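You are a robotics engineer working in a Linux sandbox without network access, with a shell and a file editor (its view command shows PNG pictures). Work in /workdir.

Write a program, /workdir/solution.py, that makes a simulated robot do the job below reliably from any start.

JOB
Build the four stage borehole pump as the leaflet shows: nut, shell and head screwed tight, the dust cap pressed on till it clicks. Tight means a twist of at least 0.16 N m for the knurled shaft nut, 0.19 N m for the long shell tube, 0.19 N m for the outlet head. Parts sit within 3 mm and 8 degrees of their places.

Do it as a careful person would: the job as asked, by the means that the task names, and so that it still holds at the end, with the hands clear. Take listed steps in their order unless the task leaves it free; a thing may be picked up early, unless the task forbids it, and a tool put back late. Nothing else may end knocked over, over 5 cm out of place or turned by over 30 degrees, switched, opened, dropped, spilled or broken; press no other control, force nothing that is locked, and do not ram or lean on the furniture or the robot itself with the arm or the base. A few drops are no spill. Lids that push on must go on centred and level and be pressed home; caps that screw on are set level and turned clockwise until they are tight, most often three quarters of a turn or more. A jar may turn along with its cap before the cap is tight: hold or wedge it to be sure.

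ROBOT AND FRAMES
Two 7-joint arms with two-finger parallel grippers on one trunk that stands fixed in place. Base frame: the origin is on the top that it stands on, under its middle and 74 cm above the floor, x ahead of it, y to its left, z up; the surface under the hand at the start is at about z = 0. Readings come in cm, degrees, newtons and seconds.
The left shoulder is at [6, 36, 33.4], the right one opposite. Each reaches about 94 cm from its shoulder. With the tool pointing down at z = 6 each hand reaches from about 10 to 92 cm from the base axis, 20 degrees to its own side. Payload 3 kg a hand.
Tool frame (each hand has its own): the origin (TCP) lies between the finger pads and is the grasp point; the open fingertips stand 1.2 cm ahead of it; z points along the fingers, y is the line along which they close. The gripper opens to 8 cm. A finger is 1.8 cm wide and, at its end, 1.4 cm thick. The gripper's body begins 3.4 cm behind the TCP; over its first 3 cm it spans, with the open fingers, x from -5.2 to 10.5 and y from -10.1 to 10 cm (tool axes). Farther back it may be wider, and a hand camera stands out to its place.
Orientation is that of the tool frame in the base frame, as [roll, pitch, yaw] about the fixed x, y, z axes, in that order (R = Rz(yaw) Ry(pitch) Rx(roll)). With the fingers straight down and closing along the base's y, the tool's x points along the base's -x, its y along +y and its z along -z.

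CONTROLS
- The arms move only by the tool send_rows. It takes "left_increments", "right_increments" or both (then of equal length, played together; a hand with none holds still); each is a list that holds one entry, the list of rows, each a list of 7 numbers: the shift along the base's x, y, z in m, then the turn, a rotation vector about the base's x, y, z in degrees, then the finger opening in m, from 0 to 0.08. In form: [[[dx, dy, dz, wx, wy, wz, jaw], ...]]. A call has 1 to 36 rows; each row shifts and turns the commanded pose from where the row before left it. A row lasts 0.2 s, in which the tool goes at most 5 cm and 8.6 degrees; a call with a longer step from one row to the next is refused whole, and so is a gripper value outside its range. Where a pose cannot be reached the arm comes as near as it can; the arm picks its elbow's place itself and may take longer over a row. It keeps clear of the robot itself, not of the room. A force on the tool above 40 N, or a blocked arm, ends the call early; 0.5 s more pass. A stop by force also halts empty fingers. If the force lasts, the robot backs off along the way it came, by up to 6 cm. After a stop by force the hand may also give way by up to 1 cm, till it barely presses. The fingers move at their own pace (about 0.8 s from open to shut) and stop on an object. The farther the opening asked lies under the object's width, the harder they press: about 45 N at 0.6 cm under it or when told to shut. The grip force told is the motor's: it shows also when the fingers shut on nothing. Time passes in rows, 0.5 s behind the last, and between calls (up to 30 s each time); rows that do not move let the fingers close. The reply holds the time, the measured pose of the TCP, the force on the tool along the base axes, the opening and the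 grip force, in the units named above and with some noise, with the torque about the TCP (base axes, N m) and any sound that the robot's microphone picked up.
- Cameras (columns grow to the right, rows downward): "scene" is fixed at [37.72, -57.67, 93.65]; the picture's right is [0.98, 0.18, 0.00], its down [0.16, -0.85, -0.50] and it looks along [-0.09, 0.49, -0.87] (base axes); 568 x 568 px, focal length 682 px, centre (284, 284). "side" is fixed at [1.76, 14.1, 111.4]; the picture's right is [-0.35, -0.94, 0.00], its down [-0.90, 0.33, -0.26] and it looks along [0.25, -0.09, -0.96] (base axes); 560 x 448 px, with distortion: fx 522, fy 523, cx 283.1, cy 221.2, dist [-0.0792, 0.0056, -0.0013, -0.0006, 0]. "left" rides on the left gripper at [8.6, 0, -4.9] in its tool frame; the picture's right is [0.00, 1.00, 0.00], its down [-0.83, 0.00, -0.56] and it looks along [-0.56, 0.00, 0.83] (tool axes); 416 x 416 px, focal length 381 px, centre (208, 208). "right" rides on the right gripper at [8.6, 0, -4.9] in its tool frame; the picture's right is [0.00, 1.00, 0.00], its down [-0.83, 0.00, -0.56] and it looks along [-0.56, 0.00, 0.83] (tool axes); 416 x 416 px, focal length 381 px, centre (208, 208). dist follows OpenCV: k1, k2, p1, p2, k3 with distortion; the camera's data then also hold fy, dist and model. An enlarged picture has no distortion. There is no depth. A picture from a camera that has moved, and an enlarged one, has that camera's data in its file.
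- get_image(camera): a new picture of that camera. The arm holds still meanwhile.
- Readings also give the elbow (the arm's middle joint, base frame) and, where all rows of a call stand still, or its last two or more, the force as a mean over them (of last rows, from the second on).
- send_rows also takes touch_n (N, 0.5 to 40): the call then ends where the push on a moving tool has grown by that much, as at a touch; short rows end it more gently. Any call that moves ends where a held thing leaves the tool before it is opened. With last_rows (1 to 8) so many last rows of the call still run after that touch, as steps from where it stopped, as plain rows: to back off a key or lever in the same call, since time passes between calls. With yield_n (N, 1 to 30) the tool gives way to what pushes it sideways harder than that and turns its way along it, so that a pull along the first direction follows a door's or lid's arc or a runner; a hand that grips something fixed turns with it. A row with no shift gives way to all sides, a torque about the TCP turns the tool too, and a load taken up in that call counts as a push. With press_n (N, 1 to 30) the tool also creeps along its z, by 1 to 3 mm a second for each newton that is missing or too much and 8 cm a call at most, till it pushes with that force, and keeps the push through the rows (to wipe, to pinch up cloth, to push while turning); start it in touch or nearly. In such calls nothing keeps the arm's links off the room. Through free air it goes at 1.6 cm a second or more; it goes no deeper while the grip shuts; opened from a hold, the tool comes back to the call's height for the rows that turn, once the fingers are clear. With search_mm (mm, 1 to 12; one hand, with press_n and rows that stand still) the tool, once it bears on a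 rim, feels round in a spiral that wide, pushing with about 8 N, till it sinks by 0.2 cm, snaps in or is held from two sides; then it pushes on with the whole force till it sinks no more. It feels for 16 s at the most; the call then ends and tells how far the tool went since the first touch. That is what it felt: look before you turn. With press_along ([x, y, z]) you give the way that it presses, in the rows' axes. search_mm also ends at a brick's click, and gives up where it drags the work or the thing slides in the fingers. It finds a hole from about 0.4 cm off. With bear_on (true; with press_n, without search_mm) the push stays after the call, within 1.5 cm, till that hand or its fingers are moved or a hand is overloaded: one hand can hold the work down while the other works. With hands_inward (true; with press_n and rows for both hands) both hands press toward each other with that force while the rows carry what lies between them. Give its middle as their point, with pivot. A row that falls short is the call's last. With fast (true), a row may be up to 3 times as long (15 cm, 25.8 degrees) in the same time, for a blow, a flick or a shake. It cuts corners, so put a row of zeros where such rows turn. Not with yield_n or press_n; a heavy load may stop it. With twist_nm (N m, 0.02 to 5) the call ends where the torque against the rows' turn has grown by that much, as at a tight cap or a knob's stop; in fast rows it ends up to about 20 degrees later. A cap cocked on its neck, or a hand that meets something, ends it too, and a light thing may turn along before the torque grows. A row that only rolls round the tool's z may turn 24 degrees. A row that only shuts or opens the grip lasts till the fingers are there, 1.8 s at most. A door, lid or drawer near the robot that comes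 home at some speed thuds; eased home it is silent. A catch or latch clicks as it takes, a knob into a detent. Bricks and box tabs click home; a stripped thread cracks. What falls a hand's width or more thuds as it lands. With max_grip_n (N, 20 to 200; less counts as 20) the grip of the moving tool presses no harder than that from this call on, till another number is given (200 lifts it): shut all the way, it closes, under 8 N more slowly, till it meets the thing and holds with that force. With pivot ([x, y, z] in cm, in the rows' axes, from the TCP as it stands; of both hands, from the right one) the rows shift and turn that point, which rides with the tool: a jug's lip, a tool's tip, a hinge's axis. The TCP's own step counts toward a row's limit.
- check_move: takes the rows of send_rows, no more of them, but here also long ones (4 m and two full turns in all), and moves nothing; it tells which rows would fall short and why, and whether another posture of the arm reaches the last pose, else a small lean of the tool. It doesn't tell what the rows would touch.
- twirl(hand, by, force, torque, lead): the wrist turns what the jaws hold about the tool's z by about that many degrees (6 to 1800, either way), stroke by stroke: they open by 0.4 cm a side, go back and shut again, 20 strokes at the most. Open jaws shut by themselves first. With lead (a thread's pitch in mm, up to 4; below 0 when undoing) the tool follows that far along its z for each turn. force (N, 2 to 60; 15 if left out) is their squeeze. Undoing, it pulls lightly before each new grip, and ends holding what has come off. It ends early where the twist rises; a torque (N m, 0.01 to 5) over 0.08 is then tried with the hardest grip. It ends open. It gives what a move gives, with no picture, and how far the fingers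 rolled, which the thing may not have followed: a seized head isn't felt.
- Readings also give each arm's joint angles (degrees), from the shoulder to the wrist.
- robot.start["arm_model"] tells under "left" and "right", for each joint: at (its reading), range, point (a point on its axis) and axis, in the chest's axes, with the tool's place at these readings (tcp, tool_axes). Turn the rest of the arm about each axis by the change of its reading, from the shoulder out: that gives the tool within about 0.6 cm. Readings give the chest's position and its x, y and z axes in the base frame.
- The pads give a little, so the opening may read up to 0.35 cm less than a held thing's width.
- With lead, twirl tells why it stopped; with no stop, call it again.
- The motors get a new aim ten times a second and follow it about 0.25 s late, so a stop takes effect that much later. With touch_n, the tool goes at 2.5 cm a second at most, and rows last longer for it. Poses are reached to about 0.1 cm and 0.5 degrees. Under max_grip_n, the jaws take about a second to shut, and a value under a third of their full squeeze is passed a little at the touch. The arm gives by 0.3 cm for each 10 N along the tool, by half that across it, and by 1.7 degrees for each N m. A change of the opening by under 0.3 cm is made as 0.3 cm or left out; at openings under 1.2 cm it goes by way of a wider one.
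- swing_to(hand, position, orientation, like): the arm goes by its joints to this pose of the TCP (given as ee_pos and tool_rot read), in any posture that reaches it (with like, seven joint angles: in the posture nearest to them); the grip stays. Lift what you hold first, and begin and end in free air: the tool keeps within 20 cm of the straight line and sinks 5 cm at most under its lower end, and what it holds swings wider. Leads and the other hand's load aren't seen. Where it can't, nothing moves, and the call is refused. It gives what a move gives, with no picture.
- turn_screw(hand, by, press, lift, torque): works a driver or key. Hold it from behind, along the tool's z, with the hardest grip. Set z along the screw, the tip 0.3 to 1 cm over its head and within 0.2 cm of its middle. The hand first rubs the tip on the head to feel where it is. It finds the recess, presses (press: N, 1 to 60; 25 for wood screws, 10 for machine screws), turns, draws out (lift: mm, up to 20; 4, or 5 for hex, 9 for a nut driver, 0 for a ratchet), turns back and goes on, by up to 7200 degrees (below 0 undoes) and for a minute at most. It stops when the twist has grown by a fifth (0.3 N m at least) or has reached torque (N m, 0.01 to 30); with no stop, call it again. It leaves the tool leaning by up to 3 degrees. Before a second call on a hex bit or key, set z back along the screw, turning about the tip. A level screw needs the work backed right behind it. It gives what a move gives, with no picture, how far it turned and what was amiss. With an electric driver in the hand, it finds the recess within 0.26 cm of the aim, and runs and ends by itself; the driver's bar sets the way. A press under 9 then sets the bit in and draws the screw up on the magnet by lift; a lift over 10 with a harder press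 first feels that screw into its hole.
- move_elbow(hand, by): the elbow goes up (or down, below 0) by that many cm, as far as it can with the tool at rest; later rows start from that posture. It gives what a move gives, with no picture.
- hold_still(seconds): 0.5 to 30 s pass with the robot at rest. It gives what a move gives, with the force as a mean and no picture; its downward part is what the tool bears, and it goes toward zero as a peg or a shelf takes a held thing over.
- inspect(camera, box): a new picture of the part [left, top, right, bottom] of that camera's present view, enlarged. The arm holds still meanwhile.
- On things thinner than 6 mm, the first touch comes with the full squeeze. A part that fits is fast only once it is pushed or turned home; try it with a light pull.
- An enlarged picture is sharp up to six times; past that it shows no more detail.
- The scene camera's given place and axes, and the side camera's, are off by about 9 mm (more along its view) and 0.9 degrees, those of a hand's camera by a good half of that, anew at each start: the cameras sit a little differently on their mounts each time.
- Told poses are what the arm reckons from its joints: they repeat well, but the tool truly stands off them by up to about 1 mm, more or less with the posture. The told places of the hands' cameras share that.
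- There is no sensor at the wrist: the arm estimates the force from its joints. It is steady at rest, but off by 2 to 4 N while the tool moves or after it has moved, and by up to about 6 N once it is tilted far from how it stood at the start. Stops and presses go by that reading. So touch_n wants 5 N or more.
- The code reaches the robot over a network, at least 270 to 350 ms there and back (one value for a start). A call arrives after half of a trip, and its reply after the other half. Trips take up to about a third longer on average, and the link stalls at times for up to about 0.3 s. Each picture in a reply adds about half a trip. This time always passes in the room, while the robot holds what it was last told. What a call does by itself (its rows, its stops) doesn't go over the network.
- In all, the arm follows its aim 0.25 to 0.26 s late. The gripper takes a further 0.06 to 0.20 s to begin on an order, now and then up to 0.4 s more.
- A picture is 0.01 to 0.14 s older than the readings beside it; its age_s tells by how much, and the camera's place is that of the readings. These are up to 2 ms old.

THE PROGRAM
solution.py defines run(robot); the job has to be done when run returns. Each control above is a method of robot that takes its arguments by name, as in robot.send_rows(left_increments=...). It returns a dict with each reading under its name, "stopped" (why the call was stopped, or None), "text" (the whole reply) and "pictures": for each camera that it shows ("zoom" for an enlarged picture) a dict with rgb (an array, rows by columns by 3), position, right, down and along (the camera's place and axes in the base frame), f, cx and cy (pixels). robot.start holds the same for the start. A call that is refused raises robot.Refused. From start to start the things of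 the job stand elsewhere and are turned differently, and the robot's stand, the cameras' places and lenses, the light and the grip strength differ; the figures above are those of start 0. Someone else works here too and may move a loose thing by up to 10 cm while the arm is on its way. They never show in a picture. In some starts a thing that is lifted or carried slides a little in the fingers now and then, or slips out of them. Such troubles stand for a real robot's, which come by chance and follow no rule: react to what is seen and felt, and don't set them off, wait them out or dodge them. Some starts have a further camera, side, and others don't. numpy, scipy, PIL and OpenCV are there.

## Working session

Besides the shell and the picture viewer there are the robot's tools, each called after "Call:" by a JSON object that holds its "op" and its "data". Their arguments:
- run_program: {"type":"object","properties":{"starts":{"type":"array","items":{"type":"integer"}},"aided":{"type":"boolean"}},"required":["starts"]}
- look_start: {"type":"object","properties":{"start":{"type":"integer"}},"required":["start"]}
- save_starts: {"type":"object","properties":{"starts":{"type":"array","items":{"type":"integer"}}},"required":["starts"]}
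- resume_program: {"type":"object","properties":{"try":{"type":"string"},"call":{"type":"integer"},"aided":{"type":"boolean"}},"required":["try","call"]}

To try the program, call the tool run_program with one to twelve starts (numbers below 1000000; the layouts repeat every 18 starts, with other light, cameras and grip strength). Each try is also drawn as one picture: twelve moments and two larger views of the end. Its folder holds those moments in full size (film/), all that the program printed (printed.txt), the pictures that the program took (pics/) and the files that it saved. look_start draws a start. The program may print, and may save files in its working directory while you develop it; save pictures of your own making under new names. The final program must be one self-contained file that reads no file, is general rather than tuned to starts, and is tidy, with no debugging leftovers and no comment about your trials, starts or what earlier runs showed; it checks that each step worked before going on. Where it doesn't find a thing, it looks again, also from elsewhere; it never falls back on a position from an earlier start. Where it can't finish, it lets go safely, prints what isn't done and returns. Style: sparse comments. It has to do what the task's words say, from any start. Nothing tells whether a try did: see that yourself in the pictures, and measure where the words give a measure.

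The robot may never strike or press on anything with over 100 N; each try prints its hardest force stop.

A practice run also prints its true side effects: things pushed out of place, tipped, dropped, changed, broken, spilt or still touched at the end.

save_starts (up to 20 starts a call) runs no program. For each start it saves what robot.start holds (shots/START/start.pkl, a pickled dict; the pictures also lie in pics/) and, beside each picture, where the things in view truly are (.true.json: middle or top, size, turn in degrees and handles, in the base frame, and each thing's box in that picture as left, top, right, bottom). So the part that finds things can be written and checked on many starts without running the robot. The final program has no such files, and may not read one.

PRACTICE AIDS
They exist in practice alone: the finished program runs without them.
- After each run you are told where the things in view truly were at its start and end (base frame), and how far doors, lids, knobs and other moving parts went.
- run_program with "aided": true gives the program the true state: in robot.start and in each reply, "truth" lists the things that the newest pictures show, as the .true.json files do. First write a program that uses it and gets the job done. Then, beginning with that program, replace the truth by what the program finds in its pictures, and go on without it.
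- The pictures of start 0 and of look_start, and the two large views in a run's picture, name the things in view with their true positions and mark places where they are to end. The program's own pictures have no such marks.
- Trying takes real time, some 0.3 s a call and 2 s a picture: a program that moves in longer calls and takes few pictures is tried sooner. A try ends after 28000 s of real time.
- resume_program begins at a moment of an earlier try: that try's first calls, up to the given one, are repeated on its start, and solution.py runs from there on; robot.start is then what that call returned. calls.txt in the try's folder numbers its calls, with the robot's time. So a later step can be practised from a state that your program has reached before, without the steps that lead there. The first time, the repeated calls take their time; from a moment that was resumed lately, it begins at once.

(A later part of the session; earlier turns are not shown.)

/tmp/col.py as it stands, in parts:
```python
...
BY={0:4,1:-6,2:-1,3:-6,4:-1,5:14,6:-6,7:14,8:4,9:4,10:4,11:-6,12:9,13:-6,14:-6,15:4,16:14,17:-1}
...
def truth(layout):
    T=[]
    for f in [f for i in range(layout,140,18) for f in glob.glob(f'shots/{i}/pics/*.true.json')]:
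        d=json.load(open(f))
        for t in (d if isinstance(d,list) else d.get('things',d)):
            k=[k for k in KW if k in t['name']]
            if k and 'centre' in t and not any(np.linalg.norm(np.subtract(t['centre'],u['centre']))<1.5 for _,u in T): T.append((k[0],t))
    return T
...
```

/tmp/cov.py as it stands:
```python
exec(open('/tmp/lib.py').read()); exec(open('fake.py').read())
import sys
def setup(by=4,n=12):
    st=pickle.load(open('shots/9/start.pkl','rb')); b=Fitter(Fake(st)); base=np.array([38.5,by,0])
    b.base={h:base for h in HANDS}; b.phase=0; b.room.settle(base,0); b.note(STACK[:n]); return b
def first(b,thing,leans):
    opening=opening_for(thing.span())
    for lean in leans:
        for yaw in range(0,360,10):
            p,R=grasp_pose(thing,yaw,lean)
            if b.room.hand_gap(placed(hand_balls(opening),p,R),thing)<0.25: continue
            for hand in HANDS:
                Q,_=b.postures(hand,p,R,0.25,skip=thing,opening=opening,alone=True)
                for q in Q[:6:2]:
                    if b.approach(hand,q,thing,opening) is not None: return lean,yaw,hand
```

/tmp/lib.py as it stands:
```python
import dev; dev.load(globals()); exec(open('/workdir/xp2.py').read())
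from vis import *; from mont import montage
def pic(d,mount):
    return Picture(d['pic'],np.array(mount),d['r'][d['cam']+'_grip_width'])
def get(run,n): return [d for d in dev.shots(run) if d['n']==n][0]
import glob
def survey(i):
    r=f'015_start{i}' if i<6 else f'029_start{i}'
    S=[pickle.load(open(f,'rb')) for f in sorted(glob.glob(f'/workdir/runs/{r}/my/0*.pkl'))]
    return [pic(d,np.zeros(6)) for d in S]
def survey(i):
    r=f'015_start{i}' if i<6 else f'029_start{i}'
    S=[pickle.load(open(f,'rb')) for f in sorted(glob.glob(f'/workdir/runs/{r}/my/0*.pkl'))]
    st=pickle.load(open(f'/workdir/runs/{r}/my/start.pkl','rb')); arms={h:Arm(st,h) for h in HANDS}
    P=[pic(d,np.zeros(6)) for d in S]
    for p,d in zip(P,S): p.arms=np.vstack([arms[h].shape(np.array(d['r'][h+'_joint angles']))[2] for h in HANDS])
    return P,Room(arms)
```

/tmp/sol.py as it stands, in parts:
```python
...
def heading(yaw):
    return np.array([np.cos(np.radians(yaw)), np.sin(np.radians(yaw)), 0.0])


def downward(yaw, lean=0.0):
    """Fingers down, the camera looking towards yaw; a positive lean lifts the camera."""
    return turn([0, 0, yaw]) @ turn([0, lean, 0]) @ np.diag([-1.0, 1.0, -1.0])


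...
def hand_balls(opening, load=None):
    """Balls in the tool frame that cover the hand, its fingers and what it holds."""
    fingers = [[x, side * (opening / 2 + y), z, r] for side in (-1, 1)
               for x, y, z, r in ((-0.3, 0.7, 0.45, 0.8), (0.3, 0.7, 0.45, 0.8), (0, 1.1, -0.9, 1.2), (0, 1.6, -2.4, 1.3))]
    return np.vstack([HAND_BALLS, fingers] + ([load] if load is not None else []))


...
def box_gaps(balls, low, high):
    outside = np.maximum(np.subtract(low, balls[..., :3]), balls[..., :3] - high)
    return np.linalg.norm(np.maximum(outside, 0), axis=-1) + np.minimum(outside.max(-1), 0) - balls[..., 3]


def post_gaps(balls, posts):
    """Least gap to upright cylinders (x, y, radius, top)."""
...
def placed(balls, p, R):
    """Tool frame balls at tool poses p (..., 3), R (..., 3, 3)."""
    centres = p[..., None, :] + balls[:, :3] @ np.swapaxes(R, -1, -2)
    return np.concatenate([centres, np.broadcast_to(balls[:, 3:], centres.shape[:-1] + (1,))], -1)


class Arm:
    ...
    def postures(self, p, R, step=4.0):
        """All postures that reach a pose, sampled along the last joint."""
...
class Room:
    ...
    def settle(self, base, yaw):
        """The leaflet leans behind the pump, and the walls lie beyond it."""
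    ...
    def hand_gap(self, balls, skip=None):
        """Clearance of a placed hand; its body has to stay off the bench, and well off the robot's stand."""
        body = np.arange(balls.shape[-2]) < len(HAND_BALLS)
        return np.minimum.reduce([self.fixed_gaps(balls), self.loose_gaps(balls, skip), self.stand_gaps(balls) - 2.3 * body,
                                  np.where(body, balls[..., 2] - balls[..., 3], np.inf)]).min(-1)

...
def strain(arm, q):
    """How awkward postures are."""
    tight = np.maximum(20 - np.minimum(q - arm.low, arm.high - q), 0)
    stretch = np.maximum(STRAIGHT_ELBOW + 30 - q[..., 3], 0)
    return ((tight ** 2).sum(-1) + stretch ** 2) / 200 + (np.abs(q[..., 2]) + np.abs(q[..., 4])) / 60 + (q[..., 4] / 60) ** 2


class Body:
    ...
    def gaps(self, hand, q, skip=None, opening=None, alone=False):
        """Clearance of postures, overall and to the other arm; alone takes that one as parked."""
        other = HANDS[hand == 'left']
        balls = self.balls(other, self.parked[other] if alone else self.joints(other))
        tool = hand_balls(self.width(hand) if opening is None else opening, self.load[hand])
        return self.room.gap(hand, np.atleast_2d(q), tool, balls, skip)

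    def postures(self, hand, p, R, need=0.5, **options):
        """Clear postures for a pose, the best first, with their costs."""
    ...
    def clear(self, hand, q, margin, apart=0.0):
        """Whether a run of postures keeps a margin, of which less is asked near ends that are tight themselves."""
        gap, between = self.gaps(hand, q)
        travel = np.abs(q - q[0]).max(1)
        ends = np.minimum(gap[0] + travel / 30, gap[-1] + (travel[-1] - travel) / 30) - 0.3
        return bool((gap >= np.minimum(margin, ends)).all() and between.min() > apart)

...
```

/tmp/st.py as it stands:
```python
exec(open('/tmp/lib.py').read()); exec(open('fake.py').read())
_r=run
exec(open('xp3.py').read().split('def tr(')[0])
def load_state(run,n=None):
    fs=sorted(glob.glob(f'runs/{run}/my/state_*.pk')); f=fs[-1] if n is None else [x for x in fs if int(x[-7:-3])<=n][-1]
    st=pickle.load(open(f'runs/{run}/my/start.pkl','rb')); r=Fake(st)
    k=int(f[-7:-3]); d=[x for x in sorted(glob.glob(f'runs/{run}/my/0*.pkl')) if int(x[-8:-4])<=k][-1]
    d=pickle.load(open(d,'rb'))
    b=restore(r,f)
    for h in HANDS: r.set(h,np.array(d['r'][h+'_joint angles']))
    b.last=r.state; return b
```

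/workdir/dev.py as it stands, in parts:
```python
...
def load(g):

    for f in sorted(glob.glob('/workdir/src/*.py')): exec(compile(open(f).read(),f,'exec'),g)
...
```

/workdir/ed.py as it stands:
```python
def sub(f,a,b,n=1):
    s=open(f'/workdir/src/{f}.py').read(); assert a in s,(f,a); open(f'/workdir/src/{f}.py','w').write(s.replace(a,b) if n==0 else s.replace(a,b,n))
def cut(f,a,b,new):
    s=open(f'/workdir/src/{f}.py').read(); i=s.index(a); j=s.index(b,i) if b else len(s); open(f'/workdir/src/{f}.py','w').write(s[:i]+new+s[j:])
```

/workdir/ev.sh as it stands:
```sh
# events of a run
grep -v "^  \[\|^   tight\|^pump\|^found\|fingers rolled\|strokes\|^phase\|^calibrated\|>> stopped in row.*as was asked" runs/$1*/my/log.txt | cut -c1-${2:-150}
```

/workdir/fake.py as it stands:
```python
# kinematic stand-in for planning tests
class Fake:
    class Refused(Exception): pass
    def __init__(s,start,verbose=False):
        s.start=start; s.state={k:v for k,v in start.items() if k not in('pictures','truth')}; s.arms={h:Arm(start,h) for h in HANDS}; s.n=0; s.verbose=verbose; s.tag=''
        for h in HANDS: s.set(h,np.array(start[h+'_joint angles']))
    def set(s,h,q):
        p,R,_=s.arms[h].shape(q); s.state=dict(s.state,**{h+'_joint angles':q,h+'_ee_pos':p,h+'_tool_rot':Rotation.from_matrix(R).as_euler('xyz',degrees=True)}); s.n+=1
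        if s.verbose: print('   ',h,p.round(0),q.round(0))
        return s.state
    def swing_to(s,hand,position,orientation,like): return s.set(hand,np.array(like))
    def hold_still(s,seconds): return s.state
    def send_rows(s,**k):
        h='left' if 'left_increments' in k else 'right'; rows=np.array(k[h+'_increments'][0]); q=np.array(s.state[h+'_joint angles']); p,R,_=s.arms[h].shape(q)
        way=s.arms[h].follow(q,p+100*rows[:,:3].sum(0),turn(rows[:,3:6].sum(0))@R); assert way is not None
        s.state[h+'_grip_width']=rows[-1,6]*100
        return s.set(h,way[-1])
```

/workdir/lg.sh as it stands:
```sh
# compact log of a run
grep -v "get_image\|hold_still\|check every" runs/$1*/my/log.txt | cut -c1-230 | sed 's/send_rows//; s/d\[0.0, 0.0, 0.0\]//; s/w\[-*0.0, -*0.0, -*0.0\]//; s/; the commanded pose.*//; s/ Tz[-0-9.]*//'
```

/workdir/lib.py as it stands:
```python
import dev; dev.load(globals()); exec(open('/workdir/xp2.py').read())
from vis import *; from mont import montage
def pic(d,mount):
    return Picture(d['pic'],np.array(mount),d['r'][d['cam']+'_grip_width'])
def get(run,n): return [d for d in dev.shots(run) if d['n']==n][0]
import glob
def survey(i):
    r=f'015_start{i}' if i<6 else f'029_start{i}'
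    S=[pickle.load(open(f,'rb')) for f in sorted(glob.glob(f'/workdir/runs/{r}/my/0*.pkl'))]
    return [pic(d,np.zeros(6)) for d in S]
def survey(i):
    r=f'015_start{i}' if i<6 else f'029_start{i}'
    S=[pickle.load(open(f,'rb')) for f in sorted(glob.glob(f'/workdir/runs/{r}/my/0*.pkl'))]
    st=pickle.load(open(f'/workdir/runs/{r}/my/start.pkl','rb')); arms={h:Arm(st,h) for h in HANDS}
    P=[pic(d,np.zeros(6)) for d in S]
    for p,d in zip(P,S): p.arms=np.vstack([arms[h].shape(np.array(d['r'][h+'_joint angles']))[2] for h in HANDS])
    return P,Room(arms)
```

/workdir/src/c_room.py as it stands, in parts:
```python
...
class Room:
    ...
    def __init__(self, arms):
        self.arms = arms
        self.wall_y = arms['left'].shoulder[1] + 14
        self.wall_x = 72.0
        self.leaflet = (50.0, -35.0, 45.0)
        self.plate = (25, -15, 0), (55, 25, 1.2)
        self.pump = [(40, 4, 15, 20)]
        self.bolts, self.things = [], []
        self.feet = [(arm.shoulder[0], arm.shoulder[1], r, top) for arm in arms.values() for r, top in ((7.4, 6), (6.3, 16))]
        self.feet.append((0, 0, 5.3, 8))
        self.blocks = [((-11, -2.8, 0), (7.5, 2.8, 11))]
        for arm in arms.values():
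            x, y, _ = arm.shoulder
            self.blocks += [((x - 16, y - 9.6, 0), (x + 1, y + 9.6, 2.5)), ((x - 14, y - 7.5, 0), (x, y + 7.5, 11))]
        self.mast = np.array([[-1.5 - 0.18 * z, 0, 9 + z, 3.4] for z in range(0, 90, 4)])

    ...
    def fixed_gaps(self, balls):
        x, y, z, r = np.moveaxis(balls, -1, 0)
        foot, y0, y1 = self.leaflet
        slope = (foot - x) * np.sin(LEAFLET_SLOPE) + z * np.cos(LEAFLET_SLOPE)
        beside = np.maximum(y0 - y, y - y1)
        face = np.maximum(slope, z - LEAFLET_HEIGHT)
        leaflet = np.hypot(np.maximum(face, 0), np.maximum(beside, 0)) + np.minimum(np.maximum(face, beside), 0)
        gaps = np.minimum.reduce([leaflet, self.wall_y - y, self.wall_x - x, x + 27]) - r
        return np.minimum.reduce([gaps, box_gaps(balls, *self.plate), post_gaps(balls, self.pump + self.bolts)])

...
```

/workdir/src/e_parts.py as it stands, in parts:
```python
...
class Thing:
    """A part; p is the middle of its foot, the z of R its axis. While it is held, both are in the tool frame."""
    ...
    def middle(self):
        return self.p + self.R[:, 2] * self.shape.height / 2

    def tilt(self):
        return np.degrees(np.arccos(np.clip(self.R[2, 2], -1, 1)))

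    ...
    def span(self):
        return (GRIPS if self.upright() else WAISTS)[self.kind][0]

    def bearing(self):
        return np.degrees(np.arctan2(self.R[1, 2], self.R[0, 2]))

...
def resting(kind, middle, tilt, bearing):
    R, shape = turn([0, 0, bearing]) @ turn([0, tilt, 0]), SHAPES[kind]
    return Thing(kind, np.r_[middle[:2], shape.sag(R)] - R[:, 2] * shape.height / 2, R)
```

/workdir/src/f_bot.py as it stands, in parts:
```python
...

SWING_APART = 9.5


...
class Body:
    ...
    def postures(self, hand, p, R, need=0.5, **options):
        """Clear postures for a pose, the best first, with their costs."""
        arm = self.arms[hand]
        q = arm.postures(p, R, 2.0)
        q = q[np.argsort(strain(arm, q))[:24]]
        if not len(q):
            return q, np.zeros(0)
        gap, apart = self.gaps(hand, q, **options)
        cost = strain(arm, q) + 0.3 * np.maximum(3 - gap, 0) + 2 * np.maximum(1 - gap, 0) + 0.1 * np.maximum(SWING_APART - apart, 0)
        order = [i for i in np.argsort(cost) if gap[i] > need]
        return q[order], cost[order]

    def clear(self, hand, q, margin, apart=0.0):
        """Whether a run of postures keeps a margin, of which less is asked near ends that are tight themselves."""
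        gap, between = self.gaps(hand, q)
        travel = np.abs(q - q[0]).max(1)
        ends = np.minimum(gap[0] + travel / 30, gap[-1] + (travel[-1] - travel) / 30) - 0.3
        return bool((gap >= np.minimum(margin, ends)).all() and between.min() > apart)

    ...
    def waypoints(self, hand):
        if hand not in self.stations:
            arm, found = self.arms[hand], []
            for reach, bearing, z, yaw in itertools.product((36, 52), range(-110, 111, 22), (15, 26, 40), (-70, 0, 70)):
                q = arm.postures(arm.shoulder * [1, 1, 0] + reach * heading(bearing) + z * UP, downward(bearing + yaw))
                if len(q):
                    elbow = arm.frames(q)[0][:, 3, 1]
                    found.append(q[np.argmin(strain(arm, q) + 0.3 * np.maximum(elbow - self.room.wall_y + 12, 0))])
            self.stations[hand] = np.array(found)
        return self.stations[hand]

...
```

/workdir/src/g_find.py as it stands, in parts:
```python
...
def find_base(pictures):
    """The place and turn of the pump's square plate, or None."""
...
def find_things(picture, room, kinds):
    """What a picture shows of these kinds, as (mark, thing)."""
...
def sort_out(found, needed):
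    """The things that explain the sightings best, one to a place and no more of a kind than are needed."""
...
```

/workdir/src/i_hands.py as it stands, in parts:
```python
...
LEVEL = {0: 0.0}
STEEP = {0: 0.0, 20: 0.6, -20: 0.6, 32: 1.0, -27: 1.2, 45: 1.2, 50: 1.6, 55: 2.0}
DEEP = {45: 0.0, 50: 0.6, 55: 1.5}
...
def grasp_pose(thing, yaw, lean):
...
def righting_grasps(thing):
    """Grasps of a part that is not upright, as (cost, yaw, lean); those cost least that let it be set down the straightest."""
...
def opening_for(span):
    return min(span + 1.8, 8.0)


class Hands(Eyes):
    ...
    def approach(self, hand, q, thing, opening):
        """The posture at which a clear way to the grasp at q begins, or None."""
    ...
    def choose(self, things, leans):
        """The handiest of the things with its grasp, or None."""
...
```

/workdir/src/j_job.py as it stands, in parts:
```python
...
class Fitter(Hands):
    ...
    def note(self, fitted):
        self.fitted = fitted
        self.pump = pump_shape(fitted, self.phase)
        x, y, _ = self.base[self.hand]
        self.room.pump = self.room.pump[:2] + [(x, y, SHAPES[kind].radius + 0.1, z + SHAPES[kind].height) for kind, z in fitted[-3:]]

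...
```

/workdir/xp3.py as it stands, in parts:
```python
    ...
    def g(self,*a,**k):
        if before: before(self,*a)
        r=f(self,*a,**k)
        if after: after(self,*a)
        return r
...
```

View /workdir/v/a.png

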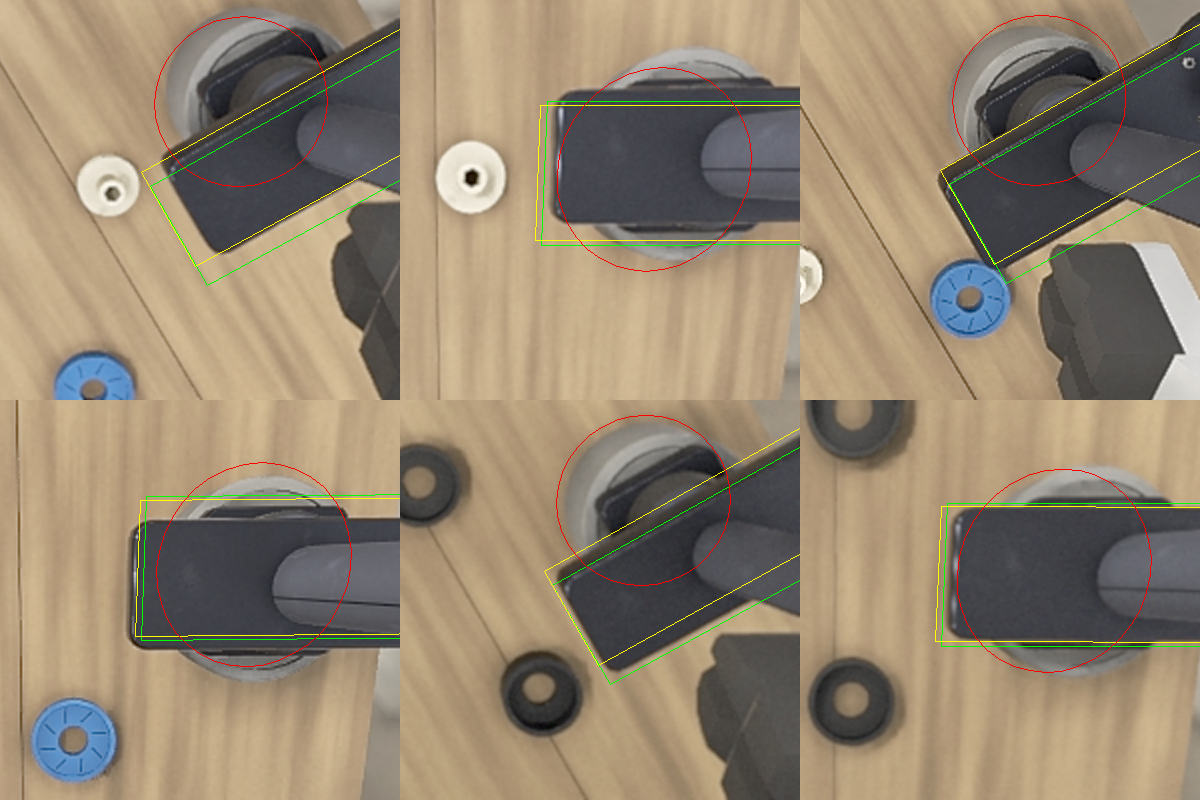

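```bash
cd /workdir && sh lg.sh 039_start51 | tail -42 | cut -c1-260; grep -h REFUSED runs/03[89]*/my/log.txt | grep -o "'like.*" | head -30
```

```text
  [690] 1673.8  r n1 d[-0.04, -0.02, 0.01] w[0.1, -0.1, 0.2] j7.3  -> [32.86, -40.44, 2.85] [-180.0, 12.4, 179.6] F[1.3, 2.1, -0.1] w7.32 0.0
  [691] 1674.9  r n1 d[0.04, 0.03, 0.02] w[0.0, 0.3, 0.2] j7.3  -> [32.84, -40.42, 2.91] [179.7, 11.9, 179.9] F[1.2, 2.1, -0.7] w7.32 0.0
  [692] 1677.0  r n1   j0.0 {'max_grip_n': 200} -> [32.86, -40.42, 2.91] [179.7, 12.0, 179.9] F[1.3, 2.3, -0.6] w5.38 28.4
  [693] 1678.5  r n3 d[0.0, 0.0, 1.5]  j0.0  -> [32.88, -40.43, 4.44] [179.7, 11.9, 179.9] F[0.5, 1.8, -2.7] w5.33 27.3
  [694] 1681.2  r n5 d[-1.55, 0.42, 6.36]  j0.0  -> [31.39, -40.03, 10.81] [179.7, 11.7, 179.8] F[1.2, 2.2, -2.7] w5.33 26.8
   tight [ 0.02  0.01 -0.01  0.01  0.19  0.  ] 0.5 loose [-0.    0.01  0.03  0.15  9.39  0.  ] 0.82
in hand tube [-0.    0.01  0.03  0.15  9.39  0.  ] 0.82
  REFUSED swing_to it found no way there; nothing moved {'position': [38.1, -32.1, 17.0], 'orientation': [179.9, -68.2, 140.1], 'like': [-9.0, 16.5, -1.7, 132.6, 27.4, 95.7, 14.3]} [68.4, -11.0, -60.8, 166.8, 121.8, -12.7, -116.4]
  REFUSED swing_to it found no way there; nothing moved {'position': [58.0, -36.0, 15.0], 'orientation': [180.0, 0.0, 180.0], 'like': [7.9, 12.0, -7.7, 133.5, 2.8, 34.6, -2.0]} [68.4, -11.0, -60.8, 166.8, 121.8, -12.7, -116.4]
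  [697] 1689.2  r n3 d[1.1, 6.95, 3.05] w[0.1, 0.1, 0.1] j0.0  -> [32.48, -33.17, 13.8] [179.7, 11.7, 179.8] F[0.3, 0.4, -2.9] w5.33 27.0
  REFUSED swing_to it found no way there; nothing moved {'position': [58.0, -36.0, 15.0], 'orientation': [180.0, -0.0, -110.0], 'like': [0.0, 11.9, 0.0, 133.5, 0.0, 34.6, -70.0]} [78.6, -14.3, -55.7, 162.6, 130.8, -21.4, -111.6]
  [698] 1692.4  r n3 d[-3.96, 6.79, -0.02] w[-0.0, 0.0, -0.1] j0.0  -> [28.51, -26.33, 13.78] [179.7, 11.7, 179.8] F[2.1, 0.1, -3.4] w5.33 27.1
  REFUSED swing_to it found no way there; nothing moved {'position': [37.3, -11.9, 22.0], 'orientation': [179.9, -68.2, 140.1], 'like': [3.7, 9.4, 10.7, 135.1, 47.9, 89.7, 29.1]} [80.3, -11.1, -36.7, 164.8, 135.7, -20.9, -95.0]
  [699] 1694.9  r n3 d[-3.96, 6.9, -0.03] w[0.1, -0.0, 0.0] j0.0  -> [24.56, -19.46, 13.72] [179.8, 11.7, 179.9] F[-0.1, 0.2, -2.4] w5.33 27.2
  REFUSED swing_to it found no way there; nothing moved {'position': [39.4, -22.5, 15.0], 'orientation': [-180.0, 0.0, -158.0], 'like': [28.4, -10.8, -7.0, 163.4, -2.9, 27.4, 2.0]} [87.8, -5.5, -26.3, 160.9, 144.3, -22.0, -85.4]
  [700] 1697.5  r n3 d[-3.95, 6.81, -0.03] w[-0.1, -0.0, 0.0] j0.0  -> [20.64, -12.6, 13.78] [179.8, 11.7, 179.9] F[2.0, 0.9, -2.7] w5.33 26.6
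  REFUSED swing_to it found no way there; nothing moved {'position': [39.4, -22.5, 15.0], 'orientation': [180.0, 0.0, -88.0], 'like': [22.0, -10.8, 0.0, 163.4, 0.0, 27.4, -70.0]} [93.1, 1.7, -19.3, 152.4, 153.9, -24.7, -82.3]
  [701] 1700.0  r n3 d[-3.92, 6.91, 0.06] w[0.1, 0.0, -0.1] j0.0  -> [16.61, -5.65, 13.77] [179.8, 11.7, 179.9] F[2.4, 0.2, -3.8] w5.33 26.8
  REFUSED swing_to it found no way there; nothing moved {'position': [39.4, -22.5, 15.0], 'orientation': [180.0, 0.0, 132.0], 'like': [22.0, -10.8, 0.0, 163.4, 0.0, 27.4, 70.0]} [95.4, 9.6, -12.8, 141.4, 160.1, -29.0, -79.7]
  [702] 1703.8  r n3 d[4.04, -6.94, -0.01] w[-0.1, -0.0, 0.1] j0.0  -> [20.77, -12.58, 13.8] [179.7, 11.7, 179.8] F[-0.5, 0.3, -4.0] w5.33 26.4
  [703] 1705.9  r n5 d[13.55, -4.79, 3.44] w[6.6, -9.9, -8.2] j0.0  -> [34.29, -17.48, 17.21] [171.8, 21.0, 169.7] F[-1.2, 0.7, -4.9] w5.33 27.1
  REFUSED swing_to it found no way there; nothing moved {'position': [40.5, -19.2, 25.0], 'orientation': [179.9, -68.2, 140.1], 'like': [-1.6, 8.7, 5.7, 130.2, 40.4, 98.7, 28.1]} [76.2, -5.6, -21.8, 156.0, 124.4, -20.8, -65.8]
Stopped: no clear way for the right arm.
   tight [ 0.   -0.    0.    0.01  0.19 -0.  ] 0.7 loose [ 0.   -0.    0.    0.02  0.21 -0.  ] 0.7
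in hand tube [ 0.   -0.    0.    0.01  0.19 -0.  ] 0.7
  REFUSED swing_to it found no way there; nothing moved {'position': [37.3, -11.9, 22.0], 'orientation': [179.9, -68.0, 140.1], 'like': [3.7, 9.3, 10.6, 135.2, 47.8, 89.6, 29.1]} [76.2, -5.6, -21.8, 156.0, 124.4, -20.8, -65.8]
  REFUSED swing_to it found no way there; nothing moved {'position': [40.5, -19.2, 25.0], 'orientation': [179.9, -68.0, 140.1], 'like': [-1.5, 8.6, 5.7, 130.2, 40.3, 98.6, 28.1]} [76.2, -5.6, -21.8, 156.0, 124.4, -20.8, -65.8]
  [706] 1713.3  r n3 d[4.08, -7.03, -0.0] w[0.2, -0.0, 0.3] j0.0  -> [38.36, -24.47, 17.25] [171.8, 21.0, 169.7] F[0.6, 0.8, -4.5] w5.33 27.0
  REFUSED swing_to it found no way there; nothing moved {'position': [58.0, -36.0, 15.0], 'orientation': [180.0, 0.0, 180.0], 'like': [7.9, 12.0, -7.7, 133.5, 2.8, 34.6, -2.0]} [72.8, -9.1, -35.3, 156.4, 124.3, -17.8, -82.6]
  [707] 1715.8  r n3 d[-3.95, -6.98, 0.05]  j0.0  -> [34.43, -31.41, 17.31] [171.8, 21.0, 169.7] F[-0.1, -0.1, -3.4] w5.33 27.0
  REFUSED swing_to it found no way there; nothing moved {'position': [38.1, -32.1, 17.0], 'orientation': [179.9, -68.0, 140.1], 'like': [-9.0, 16.4, -1.7, 132.6, 27.4, 95.6, 14.3]} [62.0, -23.7, -32.2, 169.7, 112.8, -20.8, -79.5]
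  [708] 1718.2  r n3 d[-3.95, 6.89, 0.02]  j0.0  -> [30.46, -24.49, 17.31] [171.8, 21.0, 169.7] F[0.0, 0.1, -2.6] w5.33 27.2
  REFUSED swing_to it found no way there; nothing moved {'position': [40.5, -19.2, 19.0], 'orientation': [179.9, -68.0, 140.1], 'like': [-1.1, 15.8, 5.9, 130.5, 39.9, 92.3, 24.0]} [62.8, -19.1, -10.5, 170.5, 120.0, -20.8, -63.4]
  [709] 1721.5  r n3 d[4.06, 6.91, 0.04] w[-0.1, -0.0, 0.1] j0.0  -> [34.4, -17.63, 17.41] [171.8, 21.0, 169.7] F[0.3, -1.0, -2.2] w5.33 27.2
  REFUSED swing_to it found no way there; nothing moved {'position': [54.2, -55.5, 15.0], 'orientation': [180.0, 0.0, 158.0], 'like': [-14.1, 12.0, -7.7, 133.5, 2.8, 34.6, -2.0]} [68.0, -5.5, -14.6, 155.3, 127.6, -20.5, -69.8]
  [710] 1724.8  r n3 d[3.92, -7.03, 0.05] w[0.0, 0.1, -0.1] j0.0  -> [38.39, -24.59, 17.47] [171.8, 21.0, 169.7] F[0.0, -0.3, -2.9] w5.33 26.8
  REFUSED swing_to it found no way there; nothing moved {'position': [58.0, -36.0, 15.0], 'orientation': [-180.0, -0.0, 110.0], 'like': [0.0, 11.9, 0.0, 133.5, 0.0, 34.6, 70.0]} [66.3, -8.5, -30.2, 155.1, 129.9, -17.4, -89.2]
  [711] 1727.2  r n3 d[-3.99, -6.93, 0.1] w[0.0, -0.1, -0.1] j0.0  -> [34.38, -31.55, 17.53] [171.7, 21.0, 169.7] F[-0.8, 0.3, -3.0] w5.33 26.8
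  REFUSED swing_to it found no way there; nothing moved {'position': [54.2, -55.5, 15.0], 'orientation': [180.0, 0.0, -132.0], 'like': [-22.0, 11.9, 0.0, 133.5, 0.0, 34.6, -70.0]} [56.0, -22.4, -27.7, 167.9, 120.2, -19.1, -87.9]
Stopped: no clear way for the right arm.
Not fitted: tube, head, valve, cap.
## end 711 real=1531 cpu=175
'like': [-81.6, 7.1, 93.8, 170.7, -36.4, 11.6, -152.0]} [34.8, -10.6, -0.3, 145.2, -0.4, 45.4, -45.1]
'like': [103.7, 26.4, -81.7, 160.2, -118.4, -30.1, 45.1]} [33.1, 17.2, 1.4, 130.7, -1.3, 32.2, 15.7]
'like': [83.3, 24.7, -79.3, 158.8, -121.3, -29.0, 30.0]} [29.8, 8.3, 0.4, 144.7, -0.8, 27.1, 11.0]
'like': [83.0, 28.2, -78.1, 154.5, -128.0, -28.6, 25.1]} [23.3, 9.1, -2.9, 143.6, 0.4, 27.4, 0.2]
'like': [114.7, 32.5, -66.4, 156.5, -117.4, -24.1, 42.8]} [19.0, 1.7, -6.0, 154.5, -0.3, 23.9, -6.5]
'like': [57.2, 15.0, -39.5, 144.3, -122.8, -4.8, 4.6]} [24.4, -0.5, -0.3, 157.4, -0.8, 23.1, 4.8]
'like': [82.5, 36.5, -56.8, 155.3, -116.5, -24.7, 26.8]} [29.8, -0.4, 5.8, 157.3, -0.5, 23.3, 16.2]
'like': [81.3, 39.5, -64.2, 152.8, -121.7, -20.4, 25.5]} [34.5, -9.5, 10.3, 168.4, 3.9, 21.0, 21.1]
'like': [44.1, 22.2, 5.6, 105.2, 5.1, 97.1, 8.7]} [61.8, 45.4, 1.6, 114.7, -9.8, -25.1, -177.0]
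'like': [-9.0, 16.5, -1.7, 132.6, 27.4, 95.7, 14.3]} [68.4, -11.0, -60.8, 166.8, 121.8, -12.7, -116.4]
'like': [7.9, 12.0, -7.7, 133.5, 2.8, 34.6, -2.0]} [68.4, -11.0, -60.8, 166.8, 121.8, -12.7, -116.4]
'like': [0.0, 11.9, 0.0, 133.5, 0.0, 34.6, -70.0]} [78.6, -14.3, -55.7, 162.6, 130.8, -21.4, -111.6]
'like': [3.7, 9.4, 10.7, 135.1, 47.9, 89.7, 29.1]} [80.3, -11.1, -36.7, 164.8, 135.7, -20.9, -95.0]
'like': [28.4, -10.8, -7.0, 163.4, -2.9, 27.4, 2.0]} [87.8, -5.5, -26.3, 160.9, 144.3, -22.0, -85.4]
'like': [22.0, -10.8, 0.0, 163.4, 0.0, 27.4, -70.0]} [93.1, 1.7, -19.3, 152.4, 153.9, -24.7, -82.3]
'like': [22.0, -10.8, 0.0, 163.4, 0.0, 27.4, 70.0]} [95.4, 9.6, -12.8, 141.4, 160.1, -29.0, -79.7]
'like': [-1.6, 8.7, 5.7, 130.2, 40.4, 98.7, 28.1]} [76.2, -5.6, -21.8, 156.0, 124.4, -20.8, -65.8]
'like': [3.7, 9.3, 10.6, 135.2, 47.8, 89.6, 29.1]} [76.2, -5.6, -21.8, 156.0, 124.4, -20.8, -65.8]
'like': [-1.5, 8.6, 5.7, 130.2, 40.3, 98.6, 28.1]} [76.2, -5.6, -21.8, 156.0, 124.4, -20.8, -65.8]
'like': [7.9, 12.0, -7.7, 133.5, 2.8, 34.6, -2.0]} [72.8, -9.1, -35.3, 156.4, 124.3, -17.8, -82.6]
'like': [-9.0, 16.4, -1.7, 132.6, 27.4, 95.6, 14.3]} [62.0, -23.7, -32.2, 169.7, 112.8, -20.8, -79.5]
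'like': [-1.1, 15.8, 5.9, 130.5, 39.9, 92.3, 24.0]} [62.8, -19.1, -10.5, 170.5, 120.0, -20.8, -63.4]
'like': [-14.1, 12.0, -7.7, 133.5, 2.8, 34.6, -2.0]} [68.0, -5.5, -14.6, 155.3, 127.6, -20.5, -69.8]
'like': [0.0, 11.9, 0.0, 133.5, 0.0, 34.6, 70.0]} [66.3, -8.5, -30.2, 155.1, 129.9, -17.4, -89.2]
'like': [-22.0, 11.9, 0.0, 133.5, 0.0, 34.6, -70.0]} [56.0, -22.4, -27.7, 167.9, 120.2, -19.1, -87.9]
'like': [4.1, -27.9, -4.2, 158.0, -2.6, 49.8, 2.0]} [-13.5, -15.8, 17.7, 157.9, -133.9, -30.4, 91.3]
'like': [53.2, 26.8, -0.1, 85.8, -5.2, 112.1, -6.8]} [97.3, 46.2, -32.8, 126.6, -2.2, -28.3, -145.9]
```

```bash
cd /workdir && grep -h "^== " runs/03[6-9]*/my/log.txt | grep -o "\[[-0-9. ]*\]$" | python3 -c "
import sys,numpy as np
Q=np.array([[float(x) for x in l.strip()[1:-1].split()] for l in sys.stdin if len(l.strip()[1:-1].split())==7])
print(len(Q)); np.set_printoptions(suppress=True,linewidth=150)
print(Q[(abs(Q[:,4])>70)|(Q[:,5]<0)])
"; grep -h "^== tube" runs/039_start51/my/log.txt
```

```text
253
[[  71.   34.   -0.  121.    1.   -2.    0.]
 [  74.   31.  -16.  134.   13.  -14. -171.]
 [  70.   51.   -7.  103.   -0.  -18. -172.]
 [  57.   53.    9.   98.   -0.  -16. -190.]
 [  48.   22.   31.  146.  -19.   -2.  -16.]
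 [  60.   19.   18.  147.  -25.   -4. -178.]
 [  71.   50.   -1.  103.    1.  -19. -180.]
 [  65.   -9.  -59.  166.  128.  -11. -123.]
 [  88.   58.  -20.   88.   -1.   -7. -155.]
 [  67.   47.    2.  112.   -0.  -24. -182.]
 [  60.   59.    7.   86.   -1.   -9. -188.]
 [  70.   51.   -7.  103.    0.  -18. -172.]
 [ 115.   29.  -96.  171.  128.   23. -102.]
 [  57.   53.    9.   98.   -1.  -15. -190.]
 [  95.   45.  -30.  127.    1.  -29. -150.]]
== tube [43.9 49.5  2.7] 90 1.24 right -115 35 [  67.   49.   -1.   94.   -1.    1. -178.]
== tube [ 38. -24.   0.] 0 0.4 left 0 0 [62. 31.  0. 95. -0. 54. 62.]
== tube [ 46. -32.   0.] 0 0.04 right 190 -45 [   7.   19.   -0.  114.   -2.   92. -182.]
== tube [ 44.7 -40.    2.7] 90 9.19 right 0 -12 [  65.   -9.  -59.  166.  128.  -11. -123.]
```

```bash
cd /workdir && sh ev.sh 039_start51 | tail -42 | head -24 | cut -c1-140; cat > /tmp/a.py <<'E'
exec(open('/tmp/st.py').read())
b=load_state('039_start51')
print([(t.kind,t.middle().round(1),round(t.tilt()),round(t.bearing()),t.either_way) for t in b.room.things], b.held, b.room.leaflet,b.room.wall_x)
t=[t for t in b.room.things if t.kind=='tube'][0]
op=opening_for(t.span())
for extra,yaw,lean in sorted(righting_grasps(t)):
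    p,R=grasp_pose(t,yaw,lean); g=b.room.hand_gap(placed(hand_balls(op),p,R),t)
    o=[]
    for h in HANDS:
        Q,c=b.postures(h,p,R,0.25,skip=t,opening=op,alone=True)
        o.append((len(b.arms[h].postures(p,R)),len(Q),Q[0].round().tolist() if len(Q) else None,[b.approach(h,q,t,op) is not None for q in Q[:6:2]]))
    print(round(extra,1),round(yaw),lean,g.round(2),o)
E
python3 /tmp/a.py
```

```text
sunk head goal 18.1 at 18.62 True
amiss: wrong end
in hand head [ 0.   -0.   -0.    0.08 -0.18 -0.08] 0.59
in hand head [-0.    0.   -0.    0.03 -0.1  -0.02] 0.57
set down head [ 38. -20.   0.] tilt 0 miss 0.0
## state 626 unscrew t=1451.2 real=1161 cpu=150
      >> stopped: it has come off its thread and is still held
in hand tube [ 0.1   0.01  0.22  0.09  0.23 -0.04] 0.72
in hand tube [-0.02 -0.    0.02 -0.01  0.05 -3.09] 0.51
set down tube [ 46. -32.   0.] tilt 0 miss 0.0
    tube end [ 0. -0.  1.]
== tube [ 46. -32.   0.] 0 0.04 right 190 -45 [   7.   19.   -0.  114.   -2.   92. -182.]
located tube [ 46.07 -32.     6.67] [ 0.07 -0.   -0.03] 0.66
in hand tube [ 0.09  0.02 -0.02 -0.19 -0.07 -0.  ] 0.8
in hand tube [-0.18  0.05  0.14  0.21 -7.5  -0.01] 0.41
set down tube [ 38. -40.   0.] tilt 90 miss 0.4
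## state 680 tube t=1656.0 real=1452 cpu=161
    tube end [-1.   -0.    0.01]
== tube [ 44.7 -40.    2.7] 90 9.19 right 0 -12 [  65.   -9.  -59.  166.  128.  -11. -123.]
located tube [ 38.3  -40.42   2.75] [ 0.3  -0.42 -0.04] 0.71
in hand tube [-0.    0.01  0.03  0.15  9.39  0.  ] 0.82
  REFUSED swing_to it found no way there; nothing moved {'position': [38.1, -32.1, 17.0], 'orientation': [179.9, -68.2, 140.1], 'like': [-9.
  REFUSED swing_to it found no way there; nothing moved {'position': [58.0, -36.0, 15.0], 'orientation': [180.0, 0.0, 180.0], 'like': [7.9, 
  REFUSED swing_to it found no way there; nothing moved {'position': [58.0, -36.0, 15.0], 'orientation': [180.0, -0.0, -110.0], 'like': [0.0
[('cap', array([9.7, 7. , 1. ]), 0, 0, False), ('valve', array([ 12.6, -15.4,   2.1]), 0, 0, False), ('head', array([ 38. , -20. ,   2.1]), 0, -161, False), ('tube', array([ 38. , -40. ,   2.8]), 90, -180, False)] None (np.float64(53.065477568804866), np.float64(-18.013747229868024), np.float64(25.986252770131976)) 74.56547756880487
0.7 -180 45 2.38 [(16, 0, None, []), (0, 0, None, [])]
0.9 -180 35 3.51 [(18, 0, None, []), (0, 0, None, [])]
1.0 -180 56 1.08 [(13, 0, None, []), (28, 0, None, [])]
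1.0 0 -27 1.81 [(15, 0, None, []), (48, 2, [-119.0, 54.0, 57.0, 170.0, -151.0, 37.0, 76.0], [False])]
1.1 -180 50 1.79 [(18, 0, None, []), (4, 0, None, [])]
1.3 0 -12 4.64 [(13, 0, None, []), (73, 24, [68.0, 25.0, -52.0, 164.0, 126.0, 20.0, -106.0], [True, True, True])]
1.4 0 -31 1.03 [(16, 0, None, []), (22, 0, None, [])]
1.5 0 0 5.93 [(0, 0, None, []), (72, 24, [-2.0, 13.0, -20.0, 171.0, -52.0, -6.0, 30.0], [False, False, False])]
2.8 -180 20 5.03 [(13, 0, None, []), (72, 24, [-114.0, 49.0, 60.0, 168.0, -138.0, 35.0, -106.0], [False, False, False])]
6.4 -180 0 5.93 [(0, 0, None, []), (72, 24, [-2.0, 13.0, -20.0, 171.0, -52.0, -6.0, -150.0], [False, False, False])]
```

```bash
cd /workdir && cat > /tmp/e.py <<'E'
from ed import *
sub('c_room',"        self.blocks = [((-11, -2.8, 0), (7.5, 2.8, 11))]\n","        self.bracket, self.blocks = ((-11, -2.8, 8.5), (7.5, 2.8, 11)), []\n")
sub('c_room',"        return np.minimum.reduce([gaps, box_gaps(balls, *self.plate), post_gaps(balls, self.pump + self.bolts)])",
"        return np.minimum.reduce([gaps, box_gaps(balls, *self.plate), box_gaps(balls, *self.bracket),\n                                  post_gaps(balls, self.pump + self.bolts)])")
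cut('f_bot',"        q = arm.postures(p, R, 2.0)\n","    def clear(self",'''        q = arm.postures(p, R, 2.0)
        q = q[np.abs(q[:, 4]) < WRIST_ROLL]
        q = q[np.argsort(strain(arm, q))]
        for batch in filter(len, (q[:24], q[24::3])):
            gap, apart = self.gaps(hand, batch, **options)
            cost = strain(arm, batch) + 0.3 * np.maximum(3 - gap, 0) + 2 * np.maximum(1 - gap, 0) + 0.1 * np.maximum(SWING_APART - apart, 0)
            order = [i for i in np.argsort(cost) if gap[i] > need]
            if order:
                return batch[order], cost[order]
        return q[:0], np.zeros(0)

''')
sub('f_bot',"SWING_APART = 9.5\n","# Swings are refused nearer than this to the other arm, and often with the wrist rolled further than this.\nSWING_APART, WRIST_ROLL = 9.5, 90\n")
sub('f_bot',"                q = arm.postures(arm.shoulder * [1, 1, 0] + reach * heading(bearing) + z * UP, downward(bearing + yaw))\n",
"                q = arm.postures(arm.shoulder * [1, 1, 0] + reach * heading(bearing) + z * UP, downward(bearing + yaw))\n                q = q[np.abs(q[:, 4]) < WRIST_ROLL]\n")
sub('i_hands',"STEEP = {0: 0.0, 20: 0.6, -20: 0.6, 32: 1.0, -27: 1.2, 45: 1.2, 50: 1.6, 55: 2.0}","STEEP = {0: 0.0, 20: 0.6, -20: 0.6, 10: 0.9, -10: 0.9, 32: 1.0, -27: 1.2, 45: 1.2, 50: 1.6, -31: 1.8, 55: 2.0}")
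E
python3 - < /tmp/e.py; python3 - <<'E'
import pickle
d=pickle.load(open('/workdir/keep/layouts.pkl','rb')); print(type(d),len(d)); x=d[0] if not isinstance(d,dict) else list(d.items())[0]; print(str(x)[:700])
E
```

```text
<class 'dict'> 18
(0, [{'name': 'strainer sleeve', 'centre': [25.7, 20.9, 1.4], 'size': [5.4, 5.4, 2.8], 'yaw': -80.0, 'tilt': 0, 'foot_top_z': [0.0, 2.8]}, {'name': 'stage bowl', 'centre': [11.4, -8.1, 0.8], 'size': [4.9, 4.9, 1.6], 'yaw': 74.0, 'tilt': 0, 'foot_top_z': [0.0, 1.6]}, {'name': 'stage impeller', 'centre': [47.3, -5.7, 0.9], 'size': [3.7, 3.5, 1.8], 'yaw': 15.0, 'tilt': 0, 'foot_top_z': [0.0, 1.8]}, {'name': 'diffuser plate', 'centre': [19.4, 36.0, 0.5], 'size': [4.9, 4.9, 1.0], 'yaw': 58.0, 'tilt': 0, 'foot_top_z': [0.0, 1.0]}, {'name': 'stage bowl', 'centre': [27.6, 3.3, 0.8], 'size': [4.9, 4.9, 1.6], 'yaw': -58.0, 'tilt': 0, 'foot_top_z': [0.0, 1.6]}, {'name': 'stage impeller', 'centre': [37.
```

```bash
cd /workdir && cat > /tmp/a.py <<'E'
exec(open('/tmp/col.py').read())
out={}
for L in range(18):
    P,room=survey(L); base=find_base(P); room.settle(base[:3],base[3])
    S=[(m,t) for p in P for m,t in find_things(p,room,NEEDED)]
    T=sort_out(S,NEEDED); true=truth(L)
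    for t in T:
        u=[v for k,v in true if k==t.kind and np.linalg.norm(t.middle()-v['centre'])<3]
        if u: t.p=t.p+(u[0]['centre']-t.middle())*[1,1,0]
    out[L]=(np.r_[38.5,BY[L],0,base[3]],[(t.kind,t.p,t.R) for t in T])
    print(L,len(T),[(t.kind,t.middle()[:2].round().tolist(),round(t.tilt()),round(t.bearing())) for t in T if t.kind in('tube','head','cap')],flush=True)
pickle.dump(out,open('keep/things.pkl','wb'))
E
time python3 /tmp/a.py
```

```text
0 19 [('cap', [45.0, 15.0], 0, 0), ('tube', [34.0, 36.0], 90, 20), ('head', [27.0, -9.0], 0, 0)]
1 19 [('cap', [44.0, 14.0], 0, 0), ('tube', [44.0, 30.0], 90, 75), ('head', [29.0, -19.0], 0, 0)]
2 19 [('cap', [11.0, 5.0], 0, 0), ('tube', [39.0, 29.0], 90, 58), ('head', [24.0, -21.0], 0, 0)]
3 19 [('cap', [41.0, 8.0], 0, 0), ('tube', [52.0, 23.0], 90, 82), ('head', [35.0, -16.0], 0, 0)]
4 19 [('cap', [31.0, 24.0], 0, 0), ('head', [33.0, -12.0], 0, 0), ('tube', [42.0, 11.0], 90, 131)]
5 19 [('cap', [24.0, 6.0], 0, 0), ('tube', [37.0, 45.0], 90, 161), ('head', [48.0, 2.0], 0, 0)]
6 19 [('cap', [28.0, 7.0], 0, 0), ('tube', [18.0, 4.0], 90, 94), ('head', [43.0, -21.0], 0, 0)]
7 19 [('cap', [37.0, 43.0], 0, 0), ('head', [14.0, -7.0], 0, 0), ('tube', [44.0, 28.0], 90, 29)]
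8 19 [('cap', [21.0, 38.0], 0, 0), ('head', [31.0, -15.0], 0, 0), ('tube', [6.0, 22.0], 90, -2)]
9 19 [('cap', [19.0, 19.0], 0, 0), ('head', [19.0, -5.0], 0, 0), ('tube', [48.0, 17.0], 90, 78)]
10 19 [('cap', [32.0, 32.0], 0, 0), ('head', [47.0, -24.0], 0, 0), ('tube', [46.0, 25.0], 90, 109)]
11 19 [('cap', [25.0, 33.0], 0, 0), ('tube', [37.0, 7.0], 90, 14), ('head', [35.0, -28.0], 0, 0)]
12 19 [('cap', [45.0, 25.0], 0, 0), ('tube', [26.0, 33.0], 90, 175), ('head', [33.0, 1.0], 0, 0)]
13 19 [('cap', [19.0, -6.0], 0, 0), ('tube', [40.0, 32.0], 90, 143), ('head', [48.0, -27.0], 0, 0)]Traceback (most recent call last):
  File "/tmp/a.py", line 4, in <module>
    P,room=survey(L); base=find_base(P); room.settle(base[:3],base[3])
           ~~~~~~^^^
  File "<string>", line 14, in survey
FileNotFoundError: [Errno 2] No such file or directory: '/workdir/runs/029_start14/my/start.pkl'

real	5m46.058s
user	5m51.610s
sys	0m11.001s
```

```bash
cd /workdir && cat > /tmp/a.py <<'E'
exec(open('/tmp/col.py').read())
X={0:((45,15),(34,36,20),(27,-9)),1:((44,14),(44,30,75),(29,-19)),2:((11,5),(39,29,58),(24,-21)),3:((41,8),(52,23,82),(35,-16)),4:((31,24),(42,11,131),(33,-12)),
5:((24,6),(37,45,161),(48,2)),6:((28,7),(18,4,94),(43,-21)),7:((37,43),(44,28,29),(14,-7)),8:((21,38),(6,22,-2),(31,-15)),9:((19,19),(48,17,78),(19,-5)),10:((32,32),(46,25,109),(47,-24)),
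11:((25,33),(37,7,14),(35,-28)),12:((45,25),(26,33,175),(33,1)),13:((19,-6),(40,32,143),(48,-27))}
out={}
FULL={14:'038_start50',15:'039_start51',16:'039_start52',17:'039_start53',9:'039_start63',8:'039_start62',3:'039_start39',0:'038_start36',11:'038_start47'}
for L in range(18):
    if L in FULL:
        d=pickle.load(open(sorted(glob.glob(f'runs/{FULL[L]}/my/state_*'))[0],'rb'))
        out[L]=(np.r_[38.5,BY[L],0,d['base_yaw']],[(t['kind'],t['p'],t['R']) for t in d['things']])
    else:
        c,t,h=X[L]; T=[resting(k,np.array(v['centre']),0,0) for k,v in truth(L)]+[resting('cap',np.array(c,float),0,0),resting('head',np.array(h,float),0,0),resting('tube',np.array(t[:2],float),90,t[2])]
        out[L]=(np.r_[38.5,BY[L],0,20],[(t.kind,t.p,t.R) for t in T])
    print(L,len(out[L][1]),end='; ')
pickle.dump(out,open('keep/things.pkl','wb'))
E
python3 /tmp/a.py
cat > /tmp/sim.py <<'E'
exec(open('/tmp/cov.py').read())
import time
D=pickle.load(open('keep/things.pkl','rb'))
def leans_for(kind,seat):
    if kind in('nut','tube','head','valve','cap'): return LEVEL
    return STEEP if kind == 'impeller' or seat > 13 else DEEP if seat < 11.5 else dict.fromkeys(STEEP, 3.0) | DEEP
def layout(L,n=0):
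    base,T=D[L]; b=setup(base[1],n); b.base_yaw=base[3]; b.room.settle(base[:3],base[3]); b.note(STACK[:n]); b.room.things=[Thing(*t) for t in T]; return b
ALL=STACK+[('nut',17.05),('tube',5.9),('head',18.5),('valve',19.3),('cap',22.2)]
def sim(L):
    b=layout(L); t0=time.time(); notes=[]
    for n,(kind,seat) in enumerate(ALL):
        b.note(ALL[:n]); wanted=[t for t in b.room.things if t.kind==kind]
        c=b.choose(wanted,leans_for(kind,seat)); tag=''
        if not c: c=b.choose(wanted,STEEP); tag='regrasp '
        if not c:
            notes.append(f'NONE {kind} {[t.middle()[:2].round(1).tolist() for t in wanted]}'); b.room.things.remove(wanted[0]); continue
        t,g=c
        if g[0]>4 or tag or kind=='tube': notes.append(f'{tag}{kind} {t.middle()[:2].round().tolist()} c{g[0]:.1f} {g[1][0]} y{g[2]:.0f} l{g[3]}')
        b.room.things.remove(t); b.hand=g[1]
    print(L,f'{time.time()-t0:.0f}s','; '.join(notes),flush=True)
E
cat > /tmp/a.py <<'E'
exec(open('/tmp/sim.py').read())
for L in range(int(sys.argv[1]),18,2): sim(L)
E
python3 /tmp/a.py 0 > /tmp/o0 2>&1 & python3 /tmp/a.py 1 > /tmp/o1 2>&1; wait; sort -n /tmp/o0 /tmp/o1
```

```text
0 19; 1 19; 2 19; 3 19; 4 19; 5 19; 6 19; 7 19; 8 19; 9 19; 10 19; 11 19; 12 19; 13 19; 14 19; 15 19; 16 19; 17 19; 0 26s NONE diffuser [[19.4, 36.0]]; tube [34.0, 36.0] c1.4 l y20 l35
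1 32s tube [44.0, 30.0] c1.5 l y255 l0; regrasp valve [18.0, -23.0] c1.1 l y260 l-20
2 25s regrasp nut [44.0, 26.0] c1.5 r y330 l20; tube [39.0, 29.0] c1.1 r y-122 l35; head [24.0, -21.0] c5.4 r y240 l0; regrasp cap [11.0, 5.0] c1.9 r y170 l-20
3 45s tube [52.0, 23.0] c1.8 l y262 l0
4 35s tube [42.0, 11.0] c1.7 r y311 l0; regrasp valve [19.0, -26.0] c1.8 l y240 l-20
5 33s regrasp sleeve [47.0, 13.0] c1.4 r y30 l20; tube [37.0, 45.0] c1.9 l y-19 l35
6 41s NONE nut [[47.4, -3.9]]; tube [18.0, 4.0] c1.8 l y94 l-27
7 31s NONE bowl [[33.4, 24.1]]; tube [44.0, 28.0] c2.4 l y29 l0; regrasp valve [12.0, 2.0] c1.8 r y230 l-20
8 26s tube [6.0, 21.0] c3.5 r y-3 l56; regrasp cap [20.0, 36.0] c2.8 r y310 l45
9 38s NONE diffuser [[47.5, 8.4]]; regrasp nut [40.0, 14.0] c2.3 r y140 l32; NONE tube [[48.3, 17.3]]; regrasp cap [19.0, 19.0] c0.9 r y90 l-20
10 31s tube [46.0, 25.0] c2.0 l y289 l0; valve [48.0, 5.0] c6.9 l y230 l0
11 30s tube [37.0, 7.0] c1.5 l y193 l0; regrasp cap [24.0, 33.0] c1.6 r y10 l32
12 35s tube [26.0, 33.0] c1.3 l y-5 l35; regrasp valve [24.0, -21.0] c0.6 l y290 l-20
13 53s tube [40.0, 32.0] c1.5 r y143 l0
14 40s tube [36.0, 20.0] c1.3 r y13 l35
15 41s regrasp nut [18.0, 21.0] c1.3 r y80 l-20; tube [41.0, 43.0] c0.9 r y-115 l35; regrasp valve [13.0, -15.0] c1.5 l y20 l20; regrasp cap [10.0, 7.0] c2.0 r y220 l-20
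16 33s sleeve [50.0, 40.0] c4.7 r y220 l45; regrasp nut [29.0, 55.0] c1.1 l y40 l20; tube [50.0, 49.0] c1.7 l y345 l0
17 47s tube [54.0, 32.0] c1.4 l y201 l-12
```

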